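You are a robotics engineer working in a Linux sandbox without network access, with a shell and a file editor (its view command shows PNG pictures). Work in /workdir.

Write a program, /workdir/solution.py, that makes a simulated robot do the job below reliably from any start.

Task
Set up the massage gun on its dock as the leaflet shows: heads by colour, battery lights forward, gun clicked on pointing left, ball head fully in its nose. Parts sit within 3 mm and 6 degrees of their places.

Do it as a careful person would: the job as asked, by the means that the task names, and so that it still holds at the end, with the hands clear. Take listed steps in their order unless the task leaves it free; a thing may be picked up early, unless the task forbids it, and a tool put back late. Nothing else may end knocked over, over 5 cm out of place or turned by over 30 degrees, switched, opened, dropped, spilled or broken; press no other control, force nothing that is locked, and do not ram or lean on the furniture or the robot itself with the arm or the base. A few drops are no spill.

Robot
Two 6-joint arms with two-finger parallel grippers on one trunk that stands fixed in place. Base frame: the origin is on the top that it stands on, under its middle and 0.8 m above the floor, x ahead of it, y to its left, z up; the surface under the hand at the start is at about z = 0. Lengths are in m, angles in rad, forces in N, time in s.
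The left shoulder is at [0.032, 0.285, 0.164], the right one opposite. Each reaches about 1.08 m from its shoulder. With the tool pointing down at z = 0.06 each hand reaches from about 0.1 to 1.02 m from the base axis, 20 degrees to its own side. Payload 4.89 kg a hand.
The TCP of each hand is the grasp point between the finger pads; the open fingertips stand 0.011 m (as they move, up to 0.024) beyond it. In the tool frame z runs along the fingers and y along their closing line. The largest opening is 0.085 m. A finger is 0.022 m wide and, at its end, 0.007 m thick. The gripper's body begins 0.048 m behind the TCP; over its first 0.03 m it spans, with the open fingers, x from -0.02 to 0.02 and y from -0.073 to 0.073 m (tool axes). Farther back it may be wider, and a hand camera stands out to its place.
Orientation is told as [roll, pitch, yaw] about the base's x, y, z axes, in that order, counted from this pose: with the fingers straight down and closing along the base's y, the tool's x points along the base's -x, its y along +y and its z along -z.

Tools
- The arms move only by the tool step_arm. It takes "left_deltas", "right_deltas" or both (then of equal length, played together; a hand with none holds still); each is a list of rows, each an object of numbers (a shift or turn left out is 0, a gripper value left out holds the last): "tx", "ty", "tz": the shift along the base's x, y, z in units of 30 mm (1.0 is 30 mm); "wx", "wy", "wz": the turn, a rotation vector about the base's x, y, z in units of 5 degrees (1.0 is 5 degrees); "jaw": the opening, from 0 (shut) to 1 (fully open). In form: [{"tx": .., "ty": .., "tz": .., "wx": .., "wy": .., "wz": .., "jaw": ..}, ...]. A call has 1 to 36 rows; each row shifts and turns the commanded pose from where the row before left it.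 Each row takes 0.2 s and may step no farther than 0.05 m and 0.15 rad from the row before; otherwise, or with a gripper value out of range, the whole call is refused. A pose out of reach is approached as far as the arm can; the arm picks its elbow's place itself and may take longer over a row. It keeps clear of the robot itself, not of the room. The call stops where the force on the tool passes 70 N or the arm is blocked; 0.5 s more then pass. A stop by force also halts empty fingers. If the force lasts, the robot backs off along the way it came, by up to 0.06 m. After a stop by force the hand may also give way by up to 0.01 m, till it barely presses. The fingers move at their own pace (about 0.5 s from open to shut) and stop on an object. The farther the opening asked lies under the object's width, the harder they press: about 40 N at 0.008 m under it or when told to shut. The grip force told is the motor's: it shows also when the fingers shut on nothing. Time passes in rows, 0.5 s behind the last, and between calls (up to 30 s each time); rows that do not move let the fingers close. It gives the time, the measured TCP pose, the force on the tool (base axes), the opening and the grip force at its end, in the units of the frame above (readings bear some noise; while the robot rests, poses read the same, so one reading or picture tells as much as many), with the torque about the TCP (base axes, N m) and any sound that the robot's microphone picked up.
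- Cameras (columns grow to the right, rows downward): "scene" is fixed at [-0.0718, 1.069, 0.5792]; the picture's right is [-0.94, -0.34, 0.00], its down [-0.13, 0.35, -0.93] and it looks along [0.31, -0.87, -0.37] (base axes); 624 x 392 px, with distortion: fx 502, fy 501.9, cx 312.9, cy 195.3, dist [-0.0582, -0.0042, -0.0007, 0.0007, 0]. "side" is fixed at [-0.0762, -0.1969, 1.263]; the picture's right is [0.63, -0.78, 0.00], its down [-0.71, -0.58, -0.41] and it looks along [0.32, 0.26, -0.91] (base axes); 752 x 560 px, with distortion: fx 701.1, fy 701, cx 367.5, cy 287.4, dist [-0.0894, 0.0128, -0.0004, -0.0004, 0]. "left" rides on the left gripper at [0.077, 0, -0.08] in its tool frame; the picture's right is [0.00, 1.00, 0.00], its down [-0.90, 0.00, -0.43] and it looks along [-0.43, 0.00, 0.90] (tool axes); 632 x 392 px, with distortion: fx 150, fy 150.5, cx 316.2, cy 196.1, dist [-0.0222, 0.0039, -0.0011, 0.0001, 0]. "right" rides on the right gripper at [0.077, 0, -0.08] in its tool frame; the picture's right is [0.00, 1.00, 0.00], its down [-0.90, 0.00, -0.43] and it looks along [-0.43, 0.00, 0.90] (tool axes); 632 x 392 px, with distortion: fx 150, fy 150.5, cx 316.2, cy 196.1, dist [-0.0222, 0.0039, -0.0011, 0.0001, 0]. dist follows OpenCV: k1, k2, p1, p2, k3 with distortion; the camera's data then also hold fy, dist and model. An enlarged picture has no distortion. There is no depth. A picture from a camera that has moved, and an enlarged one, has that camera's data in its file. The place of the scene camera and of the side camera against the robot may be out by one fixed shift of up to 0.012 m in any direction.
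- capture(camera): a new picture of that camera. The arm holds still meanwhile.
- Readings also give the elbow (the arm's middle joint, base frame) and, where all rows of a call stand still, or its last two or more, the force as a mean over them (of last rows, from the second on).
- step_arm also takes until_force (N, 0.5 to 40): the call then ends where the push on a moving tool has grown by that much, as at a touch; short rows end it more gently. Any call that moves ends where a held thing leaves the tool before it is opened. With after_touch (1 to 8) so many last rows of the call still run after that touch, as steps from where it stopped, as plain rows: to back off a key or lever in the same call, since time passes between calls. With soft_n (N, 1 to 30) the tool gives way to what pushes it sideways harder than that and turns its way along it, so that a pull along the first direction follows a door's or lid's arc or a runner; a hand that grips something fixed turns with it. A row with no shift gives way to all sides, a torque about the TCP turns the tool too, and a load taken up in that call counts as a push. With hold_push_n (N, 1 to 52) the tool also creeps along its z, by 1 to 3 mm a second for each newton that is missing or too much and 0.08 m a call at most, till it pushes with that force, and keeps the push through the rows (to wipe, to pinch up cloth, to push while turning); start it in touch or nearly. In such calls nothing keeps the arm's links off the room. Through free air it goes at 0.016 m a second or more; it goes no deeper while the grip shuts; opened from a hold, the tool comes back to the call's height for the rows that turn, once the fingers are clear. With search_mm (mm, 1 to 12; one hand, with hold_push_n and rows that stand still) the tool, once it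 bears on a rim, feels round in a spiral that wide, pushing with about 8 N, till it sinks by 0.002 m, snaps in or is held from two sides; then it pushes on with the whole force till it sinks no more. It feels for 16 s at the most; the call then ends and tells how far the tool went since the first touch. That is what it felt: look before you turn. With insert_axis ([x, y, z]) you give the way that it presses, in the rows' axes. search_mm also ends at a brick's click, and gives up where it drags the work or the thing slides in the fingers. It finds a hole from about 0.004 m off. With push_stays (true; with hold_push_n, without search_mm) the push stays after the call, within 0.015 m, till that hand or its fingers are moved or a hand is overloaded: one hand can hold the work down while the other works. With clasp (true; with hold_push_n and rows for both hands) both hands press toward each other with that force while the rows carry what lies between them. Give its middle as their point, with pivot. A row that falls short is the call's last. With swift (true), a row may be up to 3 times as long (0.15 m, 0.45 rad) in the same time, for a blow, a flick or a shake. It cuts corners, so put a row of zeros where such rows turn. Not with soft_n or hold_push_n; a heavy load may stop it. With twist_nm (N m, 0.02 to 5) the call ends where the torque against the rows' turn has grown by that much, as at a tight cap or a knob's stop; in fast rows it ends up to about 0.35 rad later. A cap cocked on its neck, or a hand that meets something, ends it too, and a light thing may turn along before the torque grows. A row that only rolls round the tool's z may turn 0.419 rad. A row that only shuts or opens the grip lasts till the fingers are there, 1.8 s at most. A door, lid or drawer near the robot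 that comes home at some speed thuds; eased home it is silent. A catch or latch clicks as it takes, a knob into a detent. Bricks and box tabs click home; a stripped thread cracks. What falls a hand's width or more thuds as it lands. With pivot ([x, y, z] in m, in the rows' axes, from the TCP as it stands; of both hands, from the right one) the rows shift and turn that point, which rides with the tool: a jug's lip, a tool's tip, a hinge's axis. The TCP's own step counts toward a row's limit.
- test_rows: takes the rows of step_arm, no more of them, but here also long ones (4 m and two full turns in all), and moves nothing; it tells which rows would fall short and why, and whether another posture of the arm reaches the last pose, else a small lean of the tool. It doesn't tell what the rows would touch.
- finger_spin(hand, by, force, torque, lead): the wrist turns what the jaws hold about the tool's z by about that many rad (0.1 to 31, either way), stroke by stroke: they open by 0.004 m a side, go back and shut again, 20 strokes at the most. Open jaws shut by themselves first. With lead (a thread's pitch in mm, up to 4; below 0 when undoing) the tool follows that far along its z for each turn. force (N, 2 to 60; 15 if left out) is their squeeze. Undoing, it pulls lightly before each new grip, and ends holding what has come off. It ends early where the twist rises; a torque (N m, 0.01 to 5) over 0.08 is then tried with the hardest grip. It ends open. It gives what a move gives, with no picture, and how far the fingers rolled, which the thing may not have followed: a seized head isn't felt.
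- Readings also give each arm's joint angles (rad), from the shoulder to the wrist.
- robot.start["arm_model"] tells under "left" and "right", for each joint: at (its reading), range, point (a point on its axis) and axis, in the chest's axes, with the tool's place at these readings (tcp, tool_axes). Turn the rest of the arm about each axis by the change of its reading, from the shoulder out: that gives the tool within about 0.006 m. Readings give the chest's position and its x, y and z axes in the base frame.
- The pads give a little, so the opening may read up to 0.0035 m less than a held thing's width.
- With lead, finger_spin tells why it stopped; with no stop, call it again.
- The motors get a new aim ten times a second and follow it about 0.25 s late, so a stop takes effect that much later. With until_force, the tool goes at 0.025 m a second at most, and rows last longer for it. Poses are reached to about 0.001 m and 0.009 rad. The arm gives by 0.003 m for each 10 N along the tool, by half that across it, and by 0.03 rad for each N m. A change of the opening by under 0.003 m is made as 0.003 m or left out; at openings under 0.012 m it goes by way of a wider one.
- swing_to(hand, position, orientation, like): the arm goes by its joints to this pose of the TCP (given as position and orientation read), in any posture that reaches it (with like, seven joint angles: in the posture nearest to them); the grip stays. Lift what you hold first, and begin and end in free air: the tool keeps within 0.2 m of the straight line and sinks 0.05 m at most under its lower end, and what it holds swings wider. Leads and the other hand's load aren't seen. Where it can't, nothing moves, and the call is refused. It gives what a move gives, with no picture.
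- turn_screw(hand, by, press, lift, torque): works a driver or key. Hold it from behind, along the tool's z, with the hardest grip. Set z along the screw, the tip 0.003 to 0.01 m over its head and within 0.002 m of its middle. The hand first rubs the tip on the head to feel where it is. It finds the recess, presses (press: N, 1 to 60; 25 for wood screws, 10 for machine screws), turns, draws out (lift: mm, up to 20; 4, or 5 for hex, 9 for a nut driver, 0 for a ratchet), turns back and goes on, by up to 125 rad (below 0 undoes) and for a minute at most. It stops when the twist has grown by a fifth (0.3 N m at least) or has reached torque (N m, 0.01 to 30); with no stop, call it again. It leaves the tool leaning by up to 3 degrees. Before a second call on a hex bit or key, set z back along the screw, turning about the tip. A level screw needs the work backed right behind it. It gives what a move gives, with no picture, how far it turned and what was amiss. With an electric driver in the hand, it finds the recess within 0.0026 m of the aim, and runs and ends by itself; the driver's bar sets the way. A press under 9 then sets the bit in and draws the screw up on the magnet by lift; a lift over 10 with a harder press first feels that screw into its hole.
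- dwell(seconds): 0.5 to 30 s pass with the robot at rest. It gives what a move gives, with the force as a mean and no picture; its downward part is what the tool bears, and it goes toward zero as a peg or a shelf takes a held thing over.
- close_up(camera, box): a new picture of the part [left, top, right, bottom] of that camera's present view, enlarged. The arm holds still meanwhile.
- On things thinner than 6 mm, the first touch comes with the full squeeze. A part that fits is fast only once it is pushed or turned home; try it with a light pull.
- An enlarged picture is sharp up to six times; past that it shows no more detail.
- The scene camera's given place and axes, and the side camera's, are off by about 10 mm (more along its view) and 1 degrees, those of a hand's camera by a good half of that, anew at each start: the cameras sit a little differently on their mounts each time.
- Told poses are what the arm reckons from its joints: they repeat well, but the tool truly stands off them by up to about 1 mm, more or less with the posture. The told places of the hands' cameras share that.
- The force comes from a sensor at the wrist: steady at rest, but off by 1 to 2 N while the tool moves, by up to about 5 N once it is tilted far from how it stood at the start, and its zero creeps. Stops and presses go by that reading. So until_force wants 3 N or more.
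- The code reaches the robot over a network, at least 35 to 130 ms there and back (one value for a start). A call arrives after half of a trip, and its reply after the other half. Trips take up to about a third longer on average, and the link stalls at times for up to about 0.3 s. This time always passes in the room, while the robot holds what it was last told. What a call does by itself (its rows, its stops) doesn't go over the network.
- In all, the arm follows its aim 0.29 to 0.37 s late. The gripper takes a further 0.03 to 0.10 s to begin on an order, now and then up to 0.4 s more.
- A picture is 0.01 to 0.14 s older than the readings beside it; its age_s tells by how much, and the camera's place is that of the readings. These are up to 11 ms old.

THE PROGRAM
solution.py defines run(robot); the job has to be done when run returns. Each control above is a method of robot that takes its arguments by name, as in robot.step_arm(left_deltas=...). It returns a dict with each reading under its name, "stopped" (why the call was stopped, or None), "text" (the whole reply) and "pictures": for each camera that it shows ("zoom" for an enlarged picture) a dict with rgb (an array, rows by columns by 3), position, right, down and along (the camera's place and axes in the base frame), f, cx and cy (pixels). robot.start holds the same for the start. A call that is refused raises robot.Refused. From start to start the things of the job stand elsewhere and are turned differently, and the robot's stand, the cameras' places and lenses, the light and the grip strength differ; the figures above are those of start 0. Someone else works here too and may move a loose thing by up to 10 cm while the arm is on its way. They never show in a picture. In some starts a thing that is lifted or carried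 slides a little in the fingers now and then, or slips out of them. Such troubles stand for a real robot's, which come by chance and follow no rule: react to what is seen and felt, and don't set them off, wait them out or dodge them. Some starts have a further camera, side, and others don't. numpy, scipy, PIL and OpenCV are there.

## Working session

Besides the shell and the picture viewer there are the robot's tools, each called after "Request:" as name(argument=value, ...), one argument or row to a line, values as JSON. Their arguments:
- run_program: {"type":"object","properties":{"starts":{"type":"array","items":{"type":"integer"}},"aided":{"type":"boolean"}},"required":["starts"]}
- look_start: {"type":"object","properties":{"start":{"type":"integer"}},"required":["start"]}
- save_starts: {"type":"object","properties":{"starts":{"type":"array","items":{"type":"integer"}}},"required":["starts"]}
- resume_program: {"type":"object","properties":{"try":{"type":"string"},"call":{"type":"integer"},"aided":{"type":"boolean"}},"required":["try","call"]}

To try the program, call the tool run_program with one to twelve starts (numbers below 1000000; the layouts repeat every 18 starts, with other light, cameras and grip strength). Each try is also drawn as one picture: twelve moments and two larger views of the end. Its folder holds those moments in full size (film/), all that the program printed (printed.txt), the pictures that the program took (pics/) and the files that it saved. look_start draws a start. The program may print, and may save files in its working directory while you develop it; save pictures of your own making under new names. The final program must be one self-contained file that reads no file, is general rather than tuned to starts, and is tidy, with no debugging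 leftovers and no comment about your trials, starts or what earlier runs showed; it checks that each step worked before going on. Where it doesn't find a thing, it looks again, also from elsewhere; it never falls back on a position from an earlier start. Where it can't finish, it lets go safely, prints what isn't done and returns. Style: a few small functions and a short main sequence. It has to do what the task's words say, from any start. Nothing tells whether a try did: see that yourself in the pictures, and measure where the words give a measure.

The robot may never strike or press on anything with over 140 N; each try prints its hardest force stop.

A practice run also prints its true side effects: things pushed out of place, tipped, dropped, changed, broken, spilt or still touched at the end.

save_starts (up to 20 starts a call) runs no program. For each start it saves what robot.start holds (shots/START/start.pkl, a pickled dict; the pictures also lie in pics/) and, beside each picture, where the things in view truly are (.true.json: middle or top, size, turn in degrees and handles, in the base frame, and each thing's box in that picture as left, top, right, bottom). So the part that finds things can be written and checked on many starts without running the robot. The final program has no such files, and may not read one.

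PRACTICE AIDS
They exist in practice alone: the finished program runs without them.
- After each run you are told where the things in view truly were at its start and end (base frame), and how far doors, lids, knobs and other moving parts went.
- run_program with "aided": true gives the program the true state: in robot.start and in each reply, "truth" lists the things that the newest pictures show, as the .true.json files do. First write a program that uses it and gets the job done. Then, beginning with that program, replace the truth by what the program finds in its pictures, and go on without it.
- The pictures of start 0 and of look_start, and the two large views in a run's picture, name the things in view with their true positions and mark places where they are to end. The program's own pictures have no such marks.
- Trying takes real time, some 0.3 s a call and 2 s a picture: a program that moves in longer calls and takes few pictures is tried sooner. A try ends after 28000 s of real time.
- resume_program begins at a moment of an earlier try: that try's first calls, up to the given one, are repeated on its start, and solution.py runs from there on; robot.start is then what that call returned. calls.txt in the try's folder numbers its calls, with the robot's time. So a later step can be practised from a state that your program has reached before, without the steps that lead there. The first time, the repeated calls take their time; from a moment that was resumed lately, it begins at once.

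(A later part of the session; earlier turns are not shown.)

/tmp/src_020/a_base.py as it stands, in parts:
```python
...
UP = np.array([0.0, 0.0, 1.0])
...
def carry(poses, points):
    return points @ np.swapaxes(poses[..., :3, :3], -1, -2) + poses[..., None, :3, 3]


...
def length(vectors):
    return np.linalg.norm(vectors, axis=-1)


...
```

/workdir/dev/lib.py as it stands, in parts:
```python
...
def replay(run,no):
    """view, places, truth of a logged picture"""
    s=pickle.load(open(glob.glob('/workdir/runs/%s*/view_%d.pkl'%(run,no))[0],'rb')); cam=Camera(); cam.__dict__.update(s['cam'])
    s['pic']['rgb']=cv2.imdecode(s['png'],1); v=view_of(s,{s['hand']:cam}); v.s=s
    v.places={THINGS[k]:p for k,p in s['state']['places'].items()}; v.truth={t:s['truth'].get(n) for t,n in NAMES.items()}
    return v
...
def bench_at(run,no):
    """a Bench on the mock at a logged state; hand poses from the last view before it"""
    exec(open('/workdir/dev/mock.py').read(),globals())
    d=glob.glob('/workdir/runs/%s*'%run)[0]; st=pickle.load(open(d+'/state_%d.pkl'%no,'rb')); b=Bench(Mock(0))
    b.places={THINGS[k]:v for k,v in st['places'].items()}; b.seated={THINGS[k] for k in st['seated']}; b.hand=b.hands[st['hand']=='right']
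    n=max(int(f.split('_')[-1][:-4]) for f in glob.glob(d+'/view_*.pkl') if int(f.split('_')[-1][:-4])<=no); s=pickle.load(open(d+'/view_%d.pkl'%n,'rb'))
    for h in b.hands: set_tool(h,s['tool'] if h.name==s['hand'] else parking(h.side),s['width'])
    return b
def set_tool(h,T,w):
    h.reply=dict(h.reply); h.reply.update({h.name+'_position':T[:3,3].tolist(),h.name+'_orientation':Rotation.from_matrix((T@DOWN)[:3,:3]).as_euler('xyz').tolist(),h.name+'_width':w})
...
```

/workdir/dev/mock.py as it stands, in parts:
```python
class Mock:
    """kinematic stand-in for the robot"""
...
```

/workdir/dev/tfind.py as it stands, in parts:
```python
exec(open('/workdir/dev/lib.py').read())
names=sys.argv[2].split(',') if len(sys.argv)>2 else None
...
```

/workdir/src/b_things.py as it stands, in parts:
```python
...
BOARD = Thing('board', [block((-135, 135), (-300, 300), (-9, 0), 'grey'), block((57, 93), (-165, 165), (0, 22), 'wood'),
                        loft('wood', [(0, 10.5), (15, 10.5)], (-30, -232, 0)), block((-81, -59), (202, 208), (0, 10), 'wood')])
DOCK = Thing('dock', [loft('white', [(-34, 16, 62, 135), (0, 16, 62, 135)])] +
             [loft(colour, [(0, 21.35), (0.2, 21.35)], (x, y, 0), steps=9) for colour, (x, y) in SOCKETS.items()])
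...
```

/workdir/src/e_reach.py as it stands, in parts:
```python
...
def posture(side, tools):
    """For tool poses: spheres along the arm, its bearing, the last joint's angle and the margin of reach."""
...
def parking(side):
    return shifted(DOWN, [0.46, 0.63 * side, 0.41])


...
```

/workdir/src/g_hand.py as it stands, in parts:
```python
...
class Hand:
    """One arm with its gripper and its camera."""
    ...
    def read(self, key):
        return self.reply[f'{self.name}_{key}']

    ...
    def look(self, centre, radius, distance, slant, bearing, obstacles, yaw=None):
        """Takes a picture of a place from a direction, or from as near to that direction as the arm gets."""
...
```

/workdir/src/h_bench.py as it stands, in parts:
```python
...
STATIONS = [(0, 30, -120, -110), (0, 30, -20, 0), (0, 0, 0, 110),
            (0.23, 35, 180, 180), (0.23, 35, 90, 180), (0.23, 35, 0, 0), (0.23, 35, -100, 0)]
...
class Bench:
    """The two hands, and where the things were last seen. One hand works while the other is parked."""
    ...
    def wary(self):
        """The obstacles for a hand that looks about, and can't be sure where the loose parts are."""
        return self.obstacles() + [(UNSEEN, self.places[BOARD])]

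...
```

Request:
run_program(
  starts=[216,217,219,222,223,226,229,230,231],
  aided=true,
)

```text
start 216: the program ran to its end; ended at 607 s after 288 calls; force stops 0; side effects: none; picture: runs/021_start216/film.png
truly, at the start (base frame, m): flat massage head middle [0.395, 0.022, 0.037], turned -90.0 degrees; bullet massage head middle [0.395, 0.188, 0.047], turned -90.0 degrees; fork massage head middle [0.395, -0.088, 0.047], turned -90.0 degrees; wedge massage head middle [0.395, 0.132, 0.046], turned -90.0 degrees; cushion massage head middle [0.395, -0.033, 0.041], turned -90.0 degrees; spiked massage head middle [0.395, 0.077, 0.041], turned -90.0 degrees; battery pack middle [0.34, 0.255, 0.059], turned 38.0 degrees; ball massage head middle [0.25, 0.281, 0.029], turned -90.0 degrees; massage gun middle [0.278, -0.182, 0.053], turned 0.0 degrees; mat spray trigger middle [0.41, -0.319, 0.18], turned to -0.0 degrees (shut 0.0, open 20.0); foam roller middle [0.58, -0.36, 0.165], turned 0.0 degrees; mat spray middle [0.44, -0.315, 0.112], turned 8.0 degrees; massage gun leaflet middle [0.568, 0.05, 0.133], turned -90.0 degrees; sponge middle [0.325, -0.325, 0.016]; add key middle [0.231, -0.305, 0.059], slid to -0.0 (shut 0.0, open 0.002); massage ball middle [0.532, -0.508, 0.038], turned 0.0 degrees
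truly, at the end (base frame, m): flat massage head middle [0.294, 0.062, 0.049], turned -89.0 degrees; bullet massage head middle [0.294, 0.005, 0.059], turned -123.0 degrees; fork massage head middle [0.295, -0.052, 0.059], turned -90.0 degrees; wedge massage head middle [0.236, 0.062, 0.058], turned -90.0 degrees; cushion massage head middle [0.236, 0.005, 0.053], turned -85.0 degrees; spiked massage head middle [0.236, -0.052, 0.053], turned -89.0 degrees; battery pack middle [0.265, 0.138, 0.065], turned -90.0 degrees; ball massage head middle [0.265, 0.229, 0.159], turned 147.0 degrees; massage gun middle [0.265, 0.15, 0.141], turned -90.0 degrees; massage ball middle [0.532, -0.572, 0.038], turned 0.0 degrees; foam roller middle [0.58, -0.36, 0.165], turned 0.0 degrees; mat spray trigger middle [0.41, -0.319, 0.18], turned to -0.0 degrees (shut 0.0, open 20.0); massage ball middle [0.532, -0.508, 0.038], turned 0.0 degrees; massage ball middle [0.587, -0.54, 0.038], turned 0.0 degrees; ball bowl middle [0.55, -0.54, 0.028], turned 0.0 degrees; yoga block middle [0.572, 0.488, 0.038], turned 84.0 degrees
truly, parts that move: mat spray trigger turns from 0 (shut) to 20 (open) degrees: -0 at the start, -0 to -0 on the way, -0 at the end; add key slides from 0 (shut) to 2 (open) mm: -0 at the start, -0 to -0 on the way, -0 at the end; start key slides from 0 (shut) to 2 (open) mm: -0 at the start, -0 to -0 on the way, -0 at the end; clear key slides from 0 (shut) to 2 (open) mm: -0 at the start, -0 to -0 on the way, -0 at the end
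The massage gun is set up.

start 217: the program ran to its end; ended at 567 s after 259 calls; force stops 0; side effects: none; picture: runs/021_start217/film.png
truly, at the start (base frame, m): flat massage head middle [0.395, 0.022, 0.037], turned -90.0 degrees; bullet massage head middle [0.432, 0.209, 0.043], turned -46.0 degrees; fork massage head middle [0.427, -0.118, 0.043], turned 75.0 degrees; wedge massage head middle [0.43, 0.134, 0.042], turned 117.0 degrees; cushion massage head middle [0.395, -0.033, 0.041], turned -90.0 degrees; spiked massage head middle [0.395, 0.077, 0.041], turned -90.0 degrees; battery pack middle [0.362, 0.258, 0.059], turned 59.0 degrees; ball massage head middle [0.25, 0.281, 0.029], turned -90.0 degrees; massage gun middle [0.278, -0.182, 0.053], turned 0.0 degrees; mat spray trigger middle [0.41, -0.319, 0.18], turned to -0.0 degrees (shut 0.0, open 20.0); foam roller middle [0.58, -0.36, 0.165], turned 0.0 degrees; mat spray middle [0.44, -0.315, 0.112], turned 8.0 degrees; massage gun leaflet middle [0.568, 0.05, 0.133], turned -90.0 degrees; yoga block middle [0.572, 0.488, 0.038], turned 84.0 degrees; sponge middle [0.325, -0.325, 0.016]; add key middle [0.231, -0.305, 0.059], slid to -0.0 (shut 0.0, open 0.002)
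truly, at the end (base frame, m): flat massage head middle [0.294, 0.062, 0.049], turned -90.0 degrees; bullet massage head middle [0.295, 0.005, 0.059], turned -7.0 degrees; fork massage head middle [0.294, -0.052, 0.059], turned 90.0 degrees; wedge massage head middle [0.236, 0.062, 0.058], turned 90.0 degrees; cushion massage head middle [0.236, 0.005, 0.053], turned -79.0 degrees; spiked massage head middle [0.236, -0.052, 0.053], turned -87.0 degrees; battery pack middle [0.265, 0.138, 0.065], turned -90.0 degrees; ball massage head middle [0.265, 0.229, 0.159], turned 124.0 degrees; massage gun middle [0.265, 0.15, 0.141], turned -90.0 degrees; massage ball middle [0.532, -0.572, 0.038], turned 0.0 degrees; foam roller middle [0.58, -0.36, 0.165], turned 0.0 degrees; mat spray trigger middle [0.41, -0.319, 0.18], turned to -0.0 degrees (shut 0.0, open 20.0); massage ball middle [0.532, -0.508, 0.038], turned 0.0 degrees; massage ball middle [0.587, -0.54, 0.038], turned 0.0 degrees; ball bowl middle [0.55, -0.54, 0.028], turned 0.0 degrees; yoga block middle [0.572, 0.488, 0.038], turned 84.0 degrees
truly, parts that move: mat spray trigger turns from 0 (shut) to 20 (open) degrees: -0 at the start, -0 to -0 on the way, -0 at the end; add key slides from 0 (shut) to 2 (open) mm: -0 at the start, -0 to -0 on the way, -0 at the end; start key slides from 0 (shut) to 2 (open) mm: -0 at the start, -0 to -0 on the way, -0 at the end; clear key slides from 0 (shut) to 2 (open) mm: -0 at the start, -0 to -0 on the way, -0 at the end
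The massage gun is set up.

start 219: the program ran to its end; ended at 582 s after 267 calls; force stops 0; side effects: none; picture: runs/021_start219/film.png
truly, at the start (base frame, m): flat massage head middle [0.395, -0.128, 0.037], turned -90.0 degrees; bullet massage head middle [0.323, 0.067, 0.043], turned 108.0 degrees; fork massage head middle [0.395, -0.238, 0.047], turned -90.0 degrees; wedge massage head middle [0.437, 0.011, 0.042], turned 87.0 degrees; cushion massage head middle [0.395, -0.183, 0.041], turned -90.0 degrees; spiked massage head middle [0.44, -0.078, 0.037], turned -96.0 degrees; battery pack middle [0.395, 0.149, 0.059], turned -166.0 degrees; ball massage head middle [0.25, 0.131, 0.029], turned -90.0 degrees; massage gun middle [0.278, -0.332, 0.053], turned 0.0 degrees; mat spray trigger middle [0.41, -0.469, 0.18], turned to -0.0 degrees (shut 0.0, open 20.0); foam roller middle [0.58, -0.51, 0.165], turned 0.0 degrees; mat spray middle [0.44, -0.465, 0.112], turned 8.0 degrees; massage gun leaflet middle [0.568, -0.1, 0.133], turned -90.0 degrees; massage ball middle [0.532, -0.658, 0.038], turned 0.0 degrees; sponge middle [0.325, -0.475, 0.016]; stretch strap middle [0.381, -0.649, 0.019], its own corners [[0.218, -0.615, 0.002], [0.411, -0.67, 0.001], [0.411, -0.67, 0.041], [0.218, -0.575, 0.002]], 21% lying open
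truly, at the end (base frame, m): flat massage head middle [0.294, -0.088, 0.049], turned -107.0 degrees; bullet massage head middle [0.294, -0.145, 0.059], turned 110.0 degrees; fork massage head middle [0.295, -0.202, 0.059], turned -90.0 degrees; wedge massage head middle [0.236, -0.088, 0.058], turned 90.0 degrees; cushion massage head middle [0.236, -0.145, 0.053], turned -63.0 degrees; spiked massage head middle [0.236, -0.203, 0.053], turned -86.0 degrees; battery pack middle [0.265, -0.012, 0.065], turned -90.0 degrees; ball massage head middle [0.266, 0.079, 0.159], turned 45.0 degrees; massage gun middle [0.265, 0.0, 0.141], turned -90.0 degrees; mat spray trigger middle [0.41, -0.469, 0.18], turned to -0.0 degrees (shut 0.0, open 20.0); foam roller middle [0.58, -0.51, 0.165], turned 0.0 degrees; mat spray middle [0.44, -0.465, 0.112], turned 8.0 degrees; massage ball middle [0.532, -0.658, 0.038], turned 0.0 degrees; massage ball middle [0.532, -0.722, 0.038], turned 0.0 degrees; massage ball middle [0.587, -0.69, 0.038], turned 0.0 degrees; stretch strap middle [0.381, -0.649, 0.019], its own corners [[0.218, -0.615, 0.002], [0.411, -0.67, 0.001], [0.411, -0.67, 0.041], [0.218, -0.575, 0.002]], 21% lying open
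truly, parts that move: mat spray trigger turns from 0 (shut) to 20 (open) degrees: -0 at the start, -0 to -0 on the way, -0 at the end; add key slides from 0 (shut) to 2 (open) mm: -0 at the start, -0 to -0 on the way, -0 at the end; start key slides from 0 (shut) to 2 (open) mm: -0 at the start, -0 to -0 on the way, -0 at the end; clear key slides from 0 (shut) to 2 (open) mm: -0 at the start, -0 to -0 on the way, -0 at the end
The massage gun is set up.

start 222: the program ran to its end; ended at 89 s after 36 calls; force stops 0; side effects: mg gun is still touched; picture: runs/021_start222/film.png
truly, at the start (base frame, m): flat massage head middle [0.395, -0.178, 0.037], turned -90.0 degrees; bullet massage head middle [0.35, 0.056, 0.021], turned 45.0 degrees; fork massage head middle [0.328, -0.317, 0.043], turned 154.0 degrees; wedge massage head middle [0.442, -0.019, 0.042], turned 6.0 degrees; cushion massage head middle [0.361, -0.253, 0.037], turned -160.0 degrees; spiked massage head middle [0.395, -0.123, 0.041], turned -90.0 degrees; battery pack middle [0.452, 0.116, 0.059], turned -33.0 degrees; ball massage head middle [0.25, 0.081, 0.029], turned -90.0 degrees; massage gun middle [0.278, -0.382, 0.053], turned 0.0 degrees; massage gun leaflet middle [0.568, -0.15, 0.133], turned -90.0 degrees; foam roller middle [0.58, -0.56, 0.165], turned 0.0 degrees; mat spray middle [0.44, -0.515, 0.112], turned 8.0 degrees; massage gun work board middle [0.32, -0.15, 0.016], turned -90.0 degrees; charging dock middle [0.265, -0.15, 0.026], turned -90.0 degrees; sponge middle [0.325, -0.525, 0.016]; add key middle [0.231, -0.505, 0.059], slid to -0.0 (shut 0.0, open 0.002)
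truly, at the end (base frame, m): flat massage head middle [0.395, -0.178, 0.037], turned -90.0 degrees; bullet massage head middle [0.35, 0.056, 0.022], turned 45.0 degrees; fork massage head middle [0.328, -0.317, 0.043], turned 154.0 degrees; wedge massage head middle [0.442, -0.019, 0.042], turned 6.0 degrees; cushion massage head middle [0.361, -0.253, 0.037], turned -160.0 degrees; spiked massage head middle [0.395, -0.123, 0.041], turned -90.0 degrees; battery pack middle [0.452, 0.116, 0.059], turned -33.0 degrees; ball massage head middle [0.25, 0.081, 0.029], turned -91.0 degrees; massage gun middle [0.28, -0.384, 0.054], turned 7.0 degrees; mat spray trigger middle [0.41, -0.519, 0.18], turned to -0.0 degrees (shut 0.0, open 20.0); add key middle [0.231, -0.505, 0.059], slid to -0.0 (shut 0.0, open 0.002); start key middle [0.231, -0.545, 0.059], slid to -0.0 (shut 0.0, open 0.002); clear key middle [0.231, -0.585, 0.059], slid to -0.0 (shut 0.0, open 0.002); hold timer middle [0.225, -0.545, 0.029], turned -90.0 degrees; mat spray middle [0.44, -0.515, 0.112], turned 8.0 degrees; sponge middle [0.325, -0.525, 0.016]
truly, parts that move: add key slides from 0 (shut) to 2 (open) mm: -0 at the start, -0 to -0 on the way, -0 at the end; mat spray trigger turns from 0 (shut) to 20 (open) degrees: -0 at the start, -0 to -0 on the way, -0 at the end; middle bench drawer slides from 0 (shut) to 360 (open) mm: 0 at the start, 0 to 0 on the way, 0 at the end; start key slides from 0 (shut) to 2 (open) mm: -0 at the start, -0 to -0 on the way, -0 at the end; clear key slides from 0 (shut) to 2 (open) mm: -0 at the start, -0 to -0 on the way, -0 at the end
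Stopped: the right hand was stopped: stopped in row 31 (right hand): the arm was blocked (upper arm on something outside); the commanded pose is now the measured one
Not done: fork head, bullet head, flat head, spiked head, cushion head, wedge head, battery, gun, ball head

start 223: the program ran to its end; ended at 614 s after 283 calls; force stops 0; side effects: none; picture: runs/021_start223/film.png
truly, at the start (base frame, m): flat massage head middle [0.395, -0.078, 0.037], turned -90.0 degrees; bullet massage head middle [0.395, 0.088, 0.047], turned -90.0 degrees; fork massage head middle [0.395, -0.188, 0.047], turned -90.0 degrees; wedge massage head middle [0.395, 0.032, 0.046], turned -90.0 degrees; cushion massage head middle [0.395, -0.133, 0.041], turned -90.0 degrees; spiked massage head middle [0.395, -0.023, 0.041], turned -90.0 degrees; battery pack middle [0.303, 0.233, 0.059], turned -4.0 degrees; ball massage head middle [0.25, 0.181, 0.029], turned -90.0 degrees; massage gun middle [0.278, -0.282, 0.053], turned 0.0 degrees; mat spray trigger middle [0.41, -0.419, 0.18], turned to -0.0 degrees (shut 0.0, open 20.0); massage gun leaflet middle [0.568, -0.05, 0.133], turned -90.0 degrees; foam roller middle [0.58, -0.46, 0.165], turned 0.0 degrees; mat spray middle [0.44, -0.415, 0.112], turned 8.0 degrees; sponge middle [0.325, -0.425, 0.016]; add key middle [0.231, -0.405, 0.059], slid to -0.0 (shut 0.0, open 0.002); massage gun work board middle [0.32, -0.05, 0.016], turned -90.0 degrees
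truly, at the end (base frame, m): flat massage head middle [0.294, -0.038, 0.049], turned -104.0 degrees; bullet massage head middle [0.295, -0.094, 0.059], turned -89.0 degrees; fork massage head middle [0.294, -0.152, 0.059], turned -90.0 degrees; wedge massage head middle [0.236, -0.038, 0.058], turned -90.0 degrees; cushion massage head middle [0.236, -0.095, 0.053], turned -72.0 degrees; spiked massage head middle [0.237, -0.152, 0.053], turned -87.0 degrees; battery pack middle [0.265, 0.038, 0.065], turned -91.0 degrees; ball massage head middle [0.266, 0.129, 0.16], turned 102.0 degrees; massage gun middle [0.265, 0.05, 0.141], turned -91.0 degrees; mat spray trigger middle [0.41, -0.419, 0.18], turned to -0.0 degrees (shut 0.0, open 20.0); foam roller middle [0.58, -0.46, 0.165], turned 0.0 degrees; massage ball middle [0.532, -0.608, 0.038], turned 0.0 degrees; massage ball middle [0.532, -0.672, 0.038], turned 0.0 degrees; mat spray middle [0.44, -0.415, 0.112], turned 8.0 degrees; massage ball middle [0.587, -0.64, 0.038], turned 0.0 degrees; ball bowl middle [0.55, -0.64, 0.028], turned 0.0 degrees
truly, parts that move: mat spray trigger turns from 0 (shut) to 20 (open) degrees: -0 at the start, -0 to -0 on the way, -0 at the end; add key slides from 0 (shut) to 2 (open) mm: -0 at the start, -0 to -0 on the way, -0 at the end; middle bench drawer slides from 0 (shut) to 360 (open) mm: 0 at the start, 0 to 0 on the way, 0 at the end; start key slides from 0 (shut) to 2 (open) mm: -0 at the start, -0 to -0 on the way, -0 at the end; clear key slides from 0 (shut) to 2 (open) mm: -0 at the start, -0 to -0 on the way, -0 at the end
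gun: the right hand was stopped: stopped in row 6 (right hand): the held thing left the tool; the commanded pose is now the measured one
The massage gun is set up.

start 226: the program ran to its end; ended at 584 s after 258 calls; force stops 0; side effects: none; picture: runs/021_start226/film.png
truly, at the start (base frame, m): flat massage head middle [0.395, 0.022, 0.037], turned -90.0 degrees; bullet massage head middle [0.433, 0.213, 0.043], turned 136.0 degrees; fork massage head middle [0.395, -0.088, 0.047], turned -90.0 degrees; wedge massage head middle [0.395, 0.132, 0.046], turned -90.0 degrees; cushion massage head middle [0.395, -0.033, 0.041], turned -90.0 degrees; spiked massage head middle [0.395, 0.077, 0.041], turned -90.0 degrees; battery pack middle [0.315, 0.243, 0.059], turned -32.0 degrees; ball massage head middle [0.25, 0.281, 0.029], turned -90.0 degrees; massage gun middle [0.278, -0.182, 0.053], turned 0.0 degrees; mat spray trigger middle [0.41, -0.319, 0.18], turned to -0.0 degrees (shut 0.0, open 20.0); foam roller middle [0.58, -0.36, 0.165], turned 0.0 degrees; mat spray middle [0.44, -0.315, 0.112], turned 8.0 degrees; massage gun leaflet middle [0.568, 0.05, 0.133], turned -90.0 degrees; yoga block middle [0.572, 0.488, 0.038], turned 84.0 degrees; sponge middle [0.325, -0.325, 0.016]; add key middle [0.231, -0.305, 0.059], slid to -0.0 (shut 0.0, open 0.002)
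truly, at the end (base frame, m): flat massage head middle [0.294, 0.061, 0.049], turned -94.0 degrees; bullet massage head middle [0.295, 0.005, 0.059], turned 171.0 degrees; fork massage head middle [0.295, -0.052, 0.059], turned -90.0 degrees; wedge massage head middle [0.236, 0.062, 0.058], turned -90.0 degrees; cushion massage head middle [0.236, 0.005, 0.053], turned -83.0 degrees; spiked massage head middle [0.236, -0.052, 0.053], turned -88.0 degrees; battery pack middle [0.265, 0.138, 0.065], turned -90.0 degrees; ball massage head middle [0.265, 0.229, 0.159], turned 138.0 degrees; massage gun middle [0.265, 0.15, 0.141], turned -90.0 degrees; foam roller middle [0.58, -0.36, 0.165], turned 0.0 degrees; massage ball middle [0.532, -0.572, 0.038], turned 0.0 degrees; mat spray trigger middle [0.41, -0.319, 0.18], turned to -0.0 degrees (shut 0.0, open 20.0); massage ball middle [0.532, -0.508, 0.038], turned 0.0 degrees; massage ball middle [0.587, -0.54, 0.038], turned 0.0 degrees; ball bowl middle [0.55, -0.54, 0.028], turned 0.0 degrees; yoga block middle [0.572, 0.488, 0.038], turned 84.0 degrees
truly, parts that move: mat spray trigger turns from 0 (shut) to 20 (open) degrees: -0 at the start, -0 to -0 on the way, -0 at the end; add key slides from 0 (shut) to 2 (open) mm: -0 at the start, -0 to -0 on the way, -0 at the end; start key slides from 0 (shut) to 2 (open) mm: -0 at the start, -0 to -0 on the way, -0 at the end; clear key slides from 0 (shut) to 2 (open) mm: -0 at the start, -0 to -0 on the way, -0 at the end
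The massage gun is set up.

start 229: the program ran to its end; ended at 585 s after 260 calls; force stops 0; side effects: none; picture: runs/021_start229/film.png
truly, at the start (base frame, m): flat massage head middle [0.395, -0.028, 0.037], turned -90.0 degrees; bullet massage head middle [0.439, 0.139, 0.043], turned 105.0 degrees; fork massage head middle [0.395, -0.138, 0.047], turned -90.0 degrees; wedge massage head middle [0.395, 0.082, 0.046], turned -90.0 degrees; cushion massage head middle [0.395, -0.083, 0.041], turned -90.0 degrees; spiked massage head middle [0.427, 0.029, 0.037], turned 107.0 degrees; battery pack middle [0.314, 0.179, 0.059], turned -125.0 degrees; ball massage head middle [0.25, 0.231, 0.029], turned -90.0 degrees; massage gun middle [0.349, -0.238, 0.032], turned -121.0 degrees; mat spray trigger middle [0.41, -0.369, 0.18], turned to -0.0 degrees (shut 0.0, open 20.0); foam roller middle [0.58, -0.41, 0.165], turned 0.0 degrees; mat spray middle [0.44, -0.365, 0.112], turned 8.0 degrees; massage gun leaflet middle [0.568, 0.0, 0.133], turned -90.0 degrees; sponge middle [0.325, -0.375, 0.016]; add key middle [0.231, -0.355, 0.059], slid to -0.0 (shut 0.0, open 0.002); start key middle [0.231, -0.395, 0.059], slid to -0.0 (shut 0.0, open 0.002)
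truly, at the end (base frame, m): flat massage head middle [0.294, 0.012, 0.049], turned -90.0 degrees; bullet massage head middle [0.294, -0.044, 0.059], turned 148.0 degrees; fork massage head middle [0.294, -0.102, 0.059], turned -90.0 degrees; wedge massage head middle [0.236, 0.012, 0.058], turned -90.0 degrees; cushion massage head middle [0.236, -0.045, 0.053], turned -80.0 degrees; spiked massage head middle [0.236, -0.102, 0.053], turned 129.0 degrees; battery pack middle [0.266, 0.088, 0.065], turned -90.0 degrees; ball massage head middle [0.265, 0.179, 0.159], turned 131.0 degrees; massage gun middle [0.266, 0.1, 0.141], turned -90.0 degrees; foam roller middle [0.58, -0.41, 0.165], turned 0.0 degrees; mat spray trigger middle [0.41, -0.369, 0.18], turned to -0.0 degrees (shut 0.0, open 20.0); massage ball middle [0.532, -0.622, 0.038], turned 0.0 degrees; massage ball middle [0.532, -0.558, 0.038], turned 0.0 degrees; massage ball middle [0.587, -0.59, 0.038], turned 0.0 degrees; ball bowl middle [0.55, -0.59, 0.028], turned 0.0 degrees; stretch strap middle [0.381, -0.549, 0.019], its own corners [[0.218, -0.515, 0.002], [0.411, -0.57, 0.001], [0.411, -0.57, 0.041], [0.218, -0.475, 0.002]], 21% lying open
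truly, parts that move: mat spray trigger turns from 0 (shut) to 20 (open) degrees: -0 at the start, -0 to -0 on the way, -0 at the end; add key slides from 0 (shut) to 2 (open) mm: -0 at the start, -0 to -0 on the way, -0 at the end; start key slides from 0 (shut) to 2 (open) mm: -0 at the start, -0 to -0 on the way, -0 at the end; clear key slides from 0 (shut) to 2 (open) mm: -0 at the start, -0 to -0 on the way, -0 at the end
The massage gun is set up.

start 230: the program ran to its end; ended at 652 s after 301 calls; force stops 0; side effects: none; picture: runs/021_start230/film.png
truly, at the start (base frame, m): flat massage head middle [0.395, 0.022, 0.037], turned -90.0 degrees; bullet massage head middle [0.433, 0.172, 0.043], turned 172.0 degrees; fork massage head middle [0.395, -0.088, 0.047], turned -90.0 degrees; wedge massage head middle [0.395, 0.132, 0.046], turned -90.0 degrees; cushion massage head middle [0.395, -0.033, 0.041], turned -90.0 degrees; spiked massage head middle [0.395, 0.077, 0.041], turned -90.0 degrees; battery pack middle [0.316, 0.257, 0.059], turned 121.0 degrees; ball massage head middle [0.25, 0.281, 0.029], turned -90.0 degrees; massage gun middle [0.278, -0.182, 0.053], turned 0.0 degrees; mat spray trigger middle [0.41, -0.319, 0.18], turned to -0.0 degrees (shut 0.0, open 20.0); foam roller middle [0.58, -0.36, 0.165], turned 0.0 degrees; massage gun leaflet middle [0.568, 0.05, 0.133], turned -90.0 degrees; mat spray middle [0.44, -0.315, 0.112], turned 8.0 degrees; yoga block middle [0.572, 0.488, 0.038], turned 84.0 degrees; sponge middle [0.325, -0.325, 0.016]; massage gun work board middle [0.32, 0.05, 0.016], turned -90.0 degrees
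truly, at the end (base frame, m): flat massage head middle [0.294, 0.062, 0.049], turned -97.0 degrees; bullet massage head middle [0.294, 0.005, 0.059], turned 165.0 degrees; fork massage head middle [0.294, -0.052, 0.059], turned -90.0 degrees; wedge massage head middle [0.236, 0.062, 0.058], turned -90.0 degrees; cushion massage head middle [0.236, 0.005, 0.053], turned -77.0 degrees; spiked massage head middle [0.236, -0.052, 0.053], turned -86.0 degrees; battery pack middle [0.265, 0.138, 0.065], turned -90.0 degrees; ball massage head middle [0.265, 0.229, 0.159], turned 134.0 degrees; massage gun middle [0.265, 0.15, 0.141], turned -90.0 degrees; massage ball middle [0.532, -0.572, 0.038], turned 0.0 degrees; foam roller middle [0.58, -0.36, 0.165], turned 0.0 degrees; mat spray trigger middle [0.41, -0.319, 0.18], turned to -0.0 degrees (shut 0.0, open 20.0); massage ball middle [0.532, -0.508, 0.038], turned 0.0 degrees; massage ball middle [0.587, -0.54, 0.038], turned 0.0 degrees; ball bowl middle [0.55, -0.54, 0.028], turned 0.0 degrees; yoga block middle [0.572, 0.488, 0.038], turned 84.0 degrees
truly, parts that move: mat spray trigger turns from 0 (shut) to 20 (open) degrees: -0 at the start, -0 to -0 on the way, -0 at the end; add key slides from 0 (shut) to 2 (open) mm: -0 at the start, -0 to -0 on the way, -0 at the end; start key slides from 0 (shut) to 2 (open) mm: -0 at the start, -0 to -0 on the way, -0 at the end; clear key slides from 0 (shut) to 2 (open) mm: -0 at the start, -0 to -0 on the way, -0 at the end
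The massage gun is set up.

start 231: the program ran to its end; ended at 565 s after 255 calls; force stops 0; side effects: none; picture: runs/021_start231/film.png
truly, at the start (base frame, m): flat massage head middle [0.395, -0.078, 0.037], turned -90.0 degrees; bullet massage head middle [0.431, 0.085, 0.043], turned -75.0 degrees; fork massage head middle [0.395, -0.188, 0.047], turned -90.0 degrees; wedge massage head middle [0.453, 0.039, 0.033], turned -12.0 degrees; cushion massage head middle [0.438, -0.132, 0.037], turned -8.0 degrees; spiked massage head middle [0.395, -0.023, 0.041], turned -90.0 degrees; battery pack middle [0.402, 0.211, 0.059], turned -18.0 degrees; ball massage head middle [0.25, 0.181, 0.029], turned -94.0 degrees; massage gun middle [0.278, -0.282, 0.053], turned 0.0 degrees; mat spray trigger middle [0.41, -0.419, 0.18], turned to -0.0 degrees (shut 0.0, open 20.0); foam roller middle [0.58, -0.46, 0.165], turned 0.0 degrees; mat spray middle [0.44, -0.415, 0.112], turned 8.0 degrees; massage gun leaflet middle [0.568, -0.05, 0.133], turned -90.0 degrees; sponge middle [0.325, -0.425, 0.016]; add key middle [0.231, -0.405, 0.059], slid to -0.0 (shut 0.0, open 0.002); start key middle [0.231, -0.445, 0.059], slid to -0.0 (shut 0.0, open 0.002)
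truly, at the end (base frame, m): flat massage head middle [0.294, -0.038, 0.049], turned -101.0 degrees; bullet massage head middle [0.294, -0.095, 0.059], turned -66.0 degrees; fork massage head middle [0.294, -0.152, 0.059], turned -90.0 degrees; wedge massage head middle [0.236, -0.037, 0.058], turned -92.0 degrees; cushion massage head middle [0.236, -0.095, 0.053], turned 38.0 degrees; spiked massage head middle [0.236, -0.152, 0.053], turned -88.0 degrees; battery pack middle [0.265, 0.038, 0.065], turned -90.0 degrees; ball massage head middle [0.266, 0.128, 0.16], turned 74.0 degrees; massage gun middle [0.265, 0.05, 0.141], turned -90.0 degrees; mat spray trigger middle [0.41, -0.419, 0.18], turned to -0.0 degrees (shut 0.0, open 20.0); foam roller middle [0.58, -0.46, 0.165], turned 0.0 degrees; massage ball middle [0.532, -0.608, 0.038], turned 0.0 degrees; massage ball middle [0.532, -0.672, 0.038], turned 0.0 degrees; mat spray middle [0.44, -0.415, 0.112], turned 8.0 degrees; massage ball middle [0.587, -0.64, 0.038], turned 0.0 degrees; ball bowl middle [0.55, -0.64, 0.028], turned 0.0 degrees
truly, parts that move: mat spray trigger turns from 0 (shut) to 20 (open) degrees: -0 at the start, -0 to -0 on the way, -0 at the end; add key slides from 0 (shut) to 2 (open) mm: -0 at the start, -0 to -0 on the way, -0 at the end; start key slides from 0 (shut) to 2 (open) mm: -0 at the start, -0 to -0 on the way, -0 at the end; clear key slides from 0 (shut) to 2 (open) mm: -0 at the start, -0 to -0 on the way, -0 at the end
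The massage gun is set up.
```

```bash
cd /workdir && python3 dev/brief.py 021 | cut -c1-200; cat runs/021_start222/log.txt | cut -c1-250; tail -8 runs/021_start222/calls.txt | cut -c1-300; ls runs/021_start222/film
```

```text
## 021_start216 [288 1007s] END
   [78] gauge [78] shares [0.78, 0.7] vis 165 tip shift [1.5, -0.1, -1.3] rot [-0.1, 0.3, -0.0] err [-1.4, -2.0, 1.3] tilt 0.3/0 <bullet>
   [83] feel short 20.7 off [-0.2, -0.0, 20.7] F [-0.6, 0.0, -0.6] <bullet>
   [85] gauge [85] shares [0.8, 0.64] vis 172 tip shift [1.3, -0.1, -2.2] rot [-0.0, -0.3, -0.0] err [-1.8, -2.3, 1.9] tilt 0.7/0 <bullet>
   [89] feel short 21.6 off [-0.1, -0.3, 21.6] F [-0.9, 0.2, -0.5] <bullet>
   [91] gauge [91] shares [0.79, 0.74] vis 169 tip shift [1.6, 0.1, -2.6] rot [-0.0, -0.5, -0.0] err [-1.7, -1.5, 2.1] tilt 0.3/0 <bullet>
   [96] feel short 23.0 off [-0.8, 0.1, 23.0] F [-0.5, 0.2, 0.7] <bullet>
   [98] gauge [98] shares [0.81, 0.68] vis 172 tip shift [1.6, 0.2, -2.6] rot [-0.1, -0.7, -0.0] err [-2.2, -1.9, 1.7] tilt 0.4/0 <bullet>
   [101] feel short 23.1 off [0.6, -0.6, 23.0] F [0.2, -0.6, 0.4] <bullet>
   [103] gauge [103] shares [0.8, 0.66] vis 171 tip shift [1.7, 0.2, -2.7] rot [-0.0, -0.6, -0.0] err [-2.6, -2.2, 2.2] tilt 0.4/1 <bullet>
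   [108] feel short 24.4 off [0.3, 0.9, 24.4] F [0.1, 0.0, 0.5] <bullet>
   [110] gauge [110] shares [0.8, 0.67] vis 167 tip shift [1.6, 0.1, -2.6] rot [0.0, -0.7, -0.0] err [-2.0, -1.6, 2.6] tilt 0.4/1 <bullet>
## 021_start217 [259 922s] END
## 021_start219 [267 946s] END
   [248] search ball head <ball h>
## 021_start222 [36 109s] END
   [36] reply right stopped in row 31 (right hand): the arm was blocked (upper arm on some None F [-1.5, -0.1, -0.6] at [0.2654, -0.4491, 0.2805] w 0.0852 <>
   [36] !! TROUBLE in survey : the right hand was stopped: stopped in row 31 (right hand): the arm was blocked (upper arm on something outside); the commanded pose is now the mea <>
## 021_start223 [283 1021s] END
   [75] gauge [75] shares [0.64, 0.57] vis 169 tip shift [0.6, -0.9, -1.3] rot [-0.1, 0.2, 0.0] err [-0.7, -2.6, 1.1] tilt 0.2/0 <bullet>
   [80] feel short 21.5 off [0.2, 0.4, 21.5] F [-1.2, -0.3, -0.1] <bullet>
   [82] gauge [82] shares [0.72, 0.66] vis 167 tip shift [0.6, -0.7, -2.1] rot [-0.2, -0.2, 0.0] err [-1.7, -2.6, 1.8] tilt 0.6/0 <bullet>
   [185] gauge [185] shares [0.78, 0.83] vis 391 tip shift [-0.4, 0.0, 4.1] rot [0.1, 0.6, -0.0] err [0.6, 0.6, 0.9] tilt 0.7/1 dyaw 0.1 <batter>
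   [205] reply right stopped in row 6 (right hand): the held thing left the tool; the comma thud F [-0.5, 0.3, -0.8] at [0.287, -0.2517, 0.2047] w 0.0389 <gun ri>
   [205] !! TROUBLE in put : the right hand was stopped: stopped in row 6 (right hand): the held thing left the tool; the commanded pose is now the measured one <gun ri>
   [207] search gun <gun ri>
   [215] == MOVE gun right cost 3.0 w 48 lean 0/0 from [0.278, -0.284, 0.053] to [0.266, 0.05, 0.141] cam [0.0, 1.0, -0.0] 
## 021_start226 [258 962s] END
   [62] feel short 18.8 off [-0.3, -0.1, 18.8] F [-0.9, 0.7, 0.2] <fork h>
## 021_start229 [260 995s] END
## 021_start230 [301 1070s] END
   [61] feel short 19.8 off [0.0, 0.4, 19.8] F [-0.8, -0.8, 1.0] <fork h>
   [88] feel short 20.3 off [-0.7, -0.1, 20.3] F [-0.5, -0.6, -0.4] <bullet>
   [94] feel short 21.0 off [-0.2, -0.4, 21.0] F [-0.4, 0.2, -0.3] <bullet>
   [96] gauge [96] shares [0.82, 0.65] vis 168 tip shift [1.4, 0.8, -2.2] rot [1.4, -0.5, 0.0] err [-1.9, 0.2, 1.9] tilt 0.4/0 <bullet>
   [99] feel short 22.0 off [-0.9, 0.9, 22.0] F [-0.7, -0.9, 0.9] <bullet>
   [101] gauge [101] shares [0.78, 0.59] vis 169 tip shift [1.5, 0.4, -2.6] rot [1.4, -0.6, 0.0] err [-1.8, -0.2, 2.8] tilt 0.2/1 <bullet>
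   [105] feel short 22.6 off [0.3, -0.8, 22.6] F [-0.5, -1.1, 0.2] <bullet>
   [107] gauge [107] shares [0.85, 0.6] vis 175 tip shift [1.7, 1.0, -2.7] rot [1.3, -0.7, 0.0] err [-1.5, 0.1, 2.5] tilt 0.3/1 <bullet>
   [111] feel short 23.3 off [-0.4, -0.5, 23.3] F [-2.3, -1.7, 1.4] <bullet>
   [113] gauge [113] shares [0.83, 0.61] vis 176 tip shift [1.7, 0.7, -2.5] rot [1.3, -0.8, -0.0] err [-1.7, -0.2, 2.8] tilt 0.4/0 <bullet>
   [245] gauge [245] shares [0.72, 0.73] vis 690 tip shift [1.6, -0.1, -0.2] rot [0.0, 0.4, -0.1] err [-0.1, 2.5, 0.0] tilt 0.3/1 dyaw 0.1 <gun ri>
## 021_start231 [255 943s] END
[23 46s] calibrate [-2.8, -0.1, 2.3] [0.19, 0.79, -0.02] err [0.2, 0.5, 0.1] tilt 0.0/0 dyaw -0.1
[36 109s]    reply right stopped in row 31 (right hand): the arm was blocked (upper arm on some None F [-1.5, -0.1, -0.6] at [0.2654, -0.4491, 0.2805] w 0.0852
[36 109s] !! TROUBLE in survey : the right hand was stopped: stopped in row 31 (right hand): the arm was blocked (upper arm on something outside); the commanded pose is now the measured one
[36 109s] TRUE {'flat': ([0.395, -0.178, 0.037], -90.0, 0), 'bull': ([0.35, 0.056, 0.021], 45.0, 90), 'fork': ([0.328, -0.317, 0.043], 154.0, 0), 'wedg': ([0.442, -0.019, 0.042], 6.0, 0), 'cush': ([0.361, -0.253, 0.037], -160.0, 0), 'spik': ([0.395, 
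[36 109s] END
29 61.5 s step_arm
30 61.6 s close_up
31 69.5 s step_arm
32 72.1 s step_arm
33 72.1 s close_up
34 72.2 s close_up
35 82.5 s step_arm
36 89.1 s step_arm
00_0s.png
01_5s.png
02_15s.png
03_25s.png
04_32s.png
05_37s.png
06_51s.png
07_62s.png
08_69s.png
09_82s.png
10_89s.png
11_89s.png
```

View /workdir/runs/021_start222/film.png

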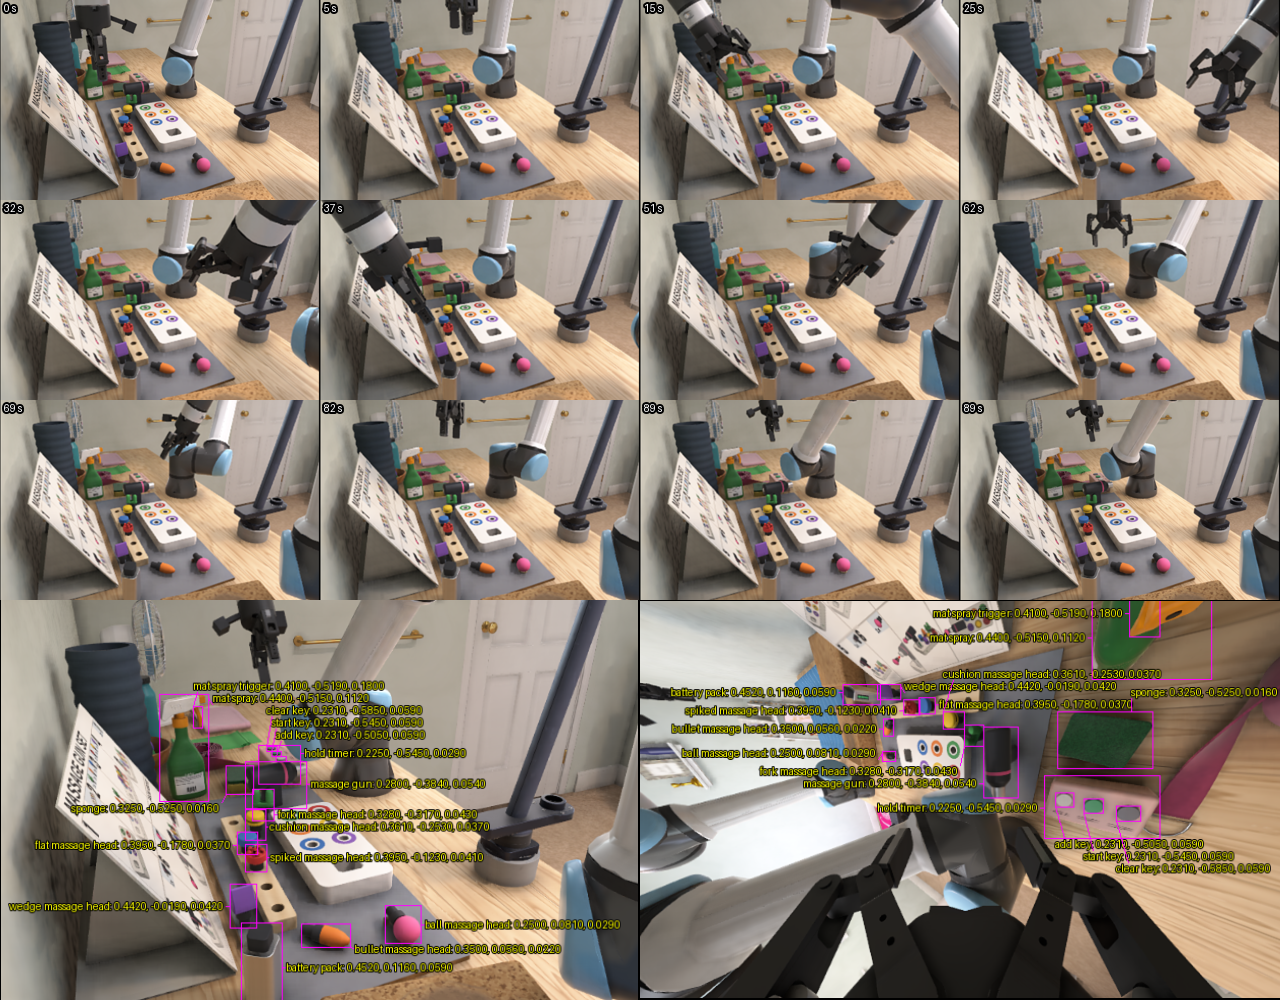

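```bash
cd /workdir && cat > /tmp/t3.py <<'EOF'
exec(open('/workdir/dev/lib.py').read()); exec(open('/workdir/dev/mock.py').read())
im=[cv2.imread('/workdir/runs/021_start222/film/%s.png'%n) for n in ('09_82s','10_89s')]; print(im[0].shape)
h,w=im[0].shape[:2]
cv2.imwrite('/workdir/view/a.png',np.hstack([cv2.resize(i[int(h*.1):int(h*.6),int(w*.25):int(w*.75)],None,fx=2.5*624/w,fy=2.5*624/w,interpolation=cv2.INTER_CUBIC) for i in im]))
v=replay('021_start222',34); print(v.s['tool'][:3,3],v.places[BOARD][:3,3])
s=pickle.load(open('/workdir/shots/6/start.pkl','rb')) 
for j in s['arm_model']['right']['joints'] if 'joints' in s['arm_model']['right'] else s['arm_model']['right'].items(): print(j)
EOF
python3 /tmp/t3.py | cut -c1-900; ls runs/021_start222 runs/021_start222/pics | head -40 | tr '\n' ' '
```

```text
(400, 640, 3)
[ 0.1599 -0.2828  0.2168] [ 0.3204 -0.1521  0.009 ]
('at', [-0.60598, -0.43581, 0.0, 1.99526, 1.5598, 1.57062, -0.60633])
('range', [[-2.96706, 2.96706], [-1.65806, 1.95477], [0.0, 0.0], [0.03491, 2.86234], [-1.15192, 4.76475], [-2.96706, 2.96706], [-3.05433, 3.05433]])
('point', [[0.06, -0.42, 0.0], [0.1386, -0.3066, 0.0], [0.1386, -0.3066, 0.0], [-0.0835, -0.3121, 0.3853], [0.2387, -0.5353, 0.3897], [0.3111, -0.4309, 0.3897], [0.3933, -0.4879, 0.2898]])
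('axis', [[0.0, 0.0, 1.0], [0.5696, 0.8219, 0.0], [0.0, 0.0, 0.0], [0.5696, 0.8219, 0.0], [-0.5696, -0.8219, 0.0], [-0.8219, 0.5696, -0.0003], [0.0003, 0.0, -1.0]])
('slides', [False, False, False, False, False, False, False])
('tcp', [0.3933, -0.4879, 0.1477])
('tool_axes', [[-1.0, -0.0003, -0.0003], [-0.0003, 1.0, 0.0], [0.0003, 0.0, -1.0]])
runs/021_start222: calls.txt film film.png log.txt pics printed.txt solution.py view_10.pkl view_13.pkl view_14.pkl view_16.pkl view_17.pkl view_19.pkl view_20.pkl view_22.pkl view_23.pkl view_26.pkl view_28.pkl view_30.pkl view_33.pkl view_34.pkl view_4.pkl view_6.pkl view_8.pkl  runs/021_start222/pics: 000_left.json 000_left.png 000_right.json 000_right.png 000_scene.json 000_scene.png 000_side.json 000_side.png 005_zoom.json 005_zoom.png 007_zoom.json 007_zoom.png 010_zoom.json 
```

View /workdir/view/a.png

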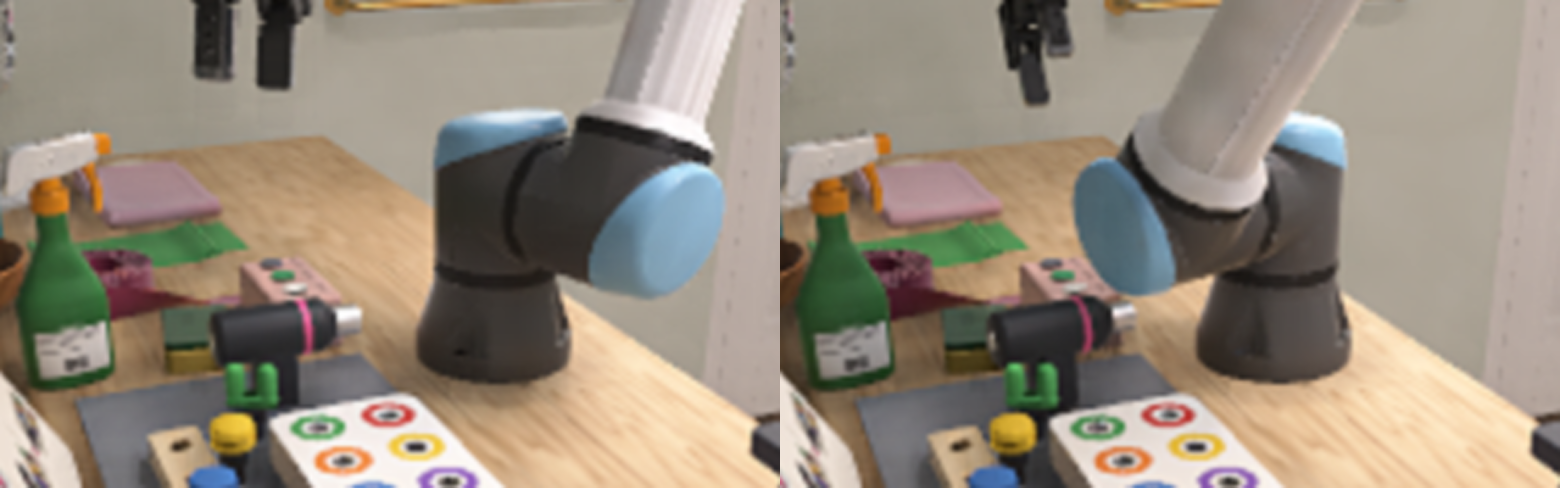

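```bash
cd /workdir && cat > /tmp/t3.py <<'EOF'
exec(open('/workdir/dev/lib.py').read()); exec(open('/workdir/dev/mock.py').read())
def lift_of(side,T):
    sp,be,ro,m=posture(side,T); d=sp[...,4,:3]-sp[...,0,:3]; out=np.stack([np.cos(be),side*np.sin(be),0*be],-1)
    return np.degrees(be),np.degrees(np.arctan2(np.sum(d*out,-1),d[...,2]))
print('parking',lift_of(-1,parking(-1)))
for run in ('021_start222','021_start219','021_start223'):
    nos=sorted(int(f.split('_')[-1][:-4]) for f in glob.glob('/workdir/runs/%s/view_*.pkl'%run)); v=replay(run,26 if 26 in nos else 27)
    b=Bench(Mock(0)); b.places={k:v.places[k] for k in (BOARD,DOCK)}; h=b.hand=b.hands[1]; set_tool(h,parking(-1),0.0852); path=[]
    r0=Hand.route
    def route(s,stops,stride=0.035):
        path.append(r0(s,stops,0.01)); return r0(s,stops,stride)
    Hand.route=route; middle=carry(b.places[BOARD],0.04*UP[None])[0]; print(run,middle.round(3))
    for out,slant,bearing,yaw in STATIONS:
        path.clear(); h.look(middle+[0,-out,0],0.15,0.32,slant,-bearing,b.wary(),-yaw); P=np.concatenate(path); be,li=lift_of(-1,P); k=be.argmax()
        j=length(P[:,:3,3]-[0.2654,-0.4491,0.2805]).argmin()
        print('  end %s beta %.0f lift %.0f | max beta %.0f lift %.0f'%(P[-1,:3,3].round(3),be[-1],li[-1],be[k],li[k]), '| STOP at beta %.0f lift %.0f'%(be[j],li[j]) if length(P[j,:3,3]-[0.2654,-0.4491,0.2805])<0.015 else '')
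    Hand.route=r0
B={'left':[],'right':[]}
for f in glob.glob('/workdir/runs/02[01]*/view_*.pkl'):
    s=pickle.load(open(f,'rb')); side=1 if s['hand']=='left' else -1; be,li=lift_of(side,s['tool']); B[s['hand']].append((be,s['tool'][2,3]))
for k,v in B.items():
    v=np.array(v); low=v[:,1]<0.16; print(k,'looks',np.percentile(v[~low,0],[50,90,97,100]).round(),'work',np.percentile(v[low,0],[50,90,97,100]).round())
EOF
python3 /tmp/t3.py
```

```text
parking (np.float64(44.95347582151762), np.float64(-7.417171343209586))
021_start222 [ 0.32  -0.152  0.049]Traceback (most recent call last):
  File "/tmp/t3.py", line 14, in <module>
    path.clear(); h.look(middle+[0,-out,0],0.15,0.32,slant,-bearing,b.wary(),-yaw); P=np.concatenate(path); be,li=lift_of(-1,P); k=be.argmax()
                  ~~~~~~^^^^^^^^^^^^^^^^^^^^^^^^^^^^^^^^^^^^^^^^^^^^^^^^^^^^^^^^^^
  File "<string>", line 875, in look
  File "<string>", line 808, in go
Trouble: the right hand fell short of its aim
```

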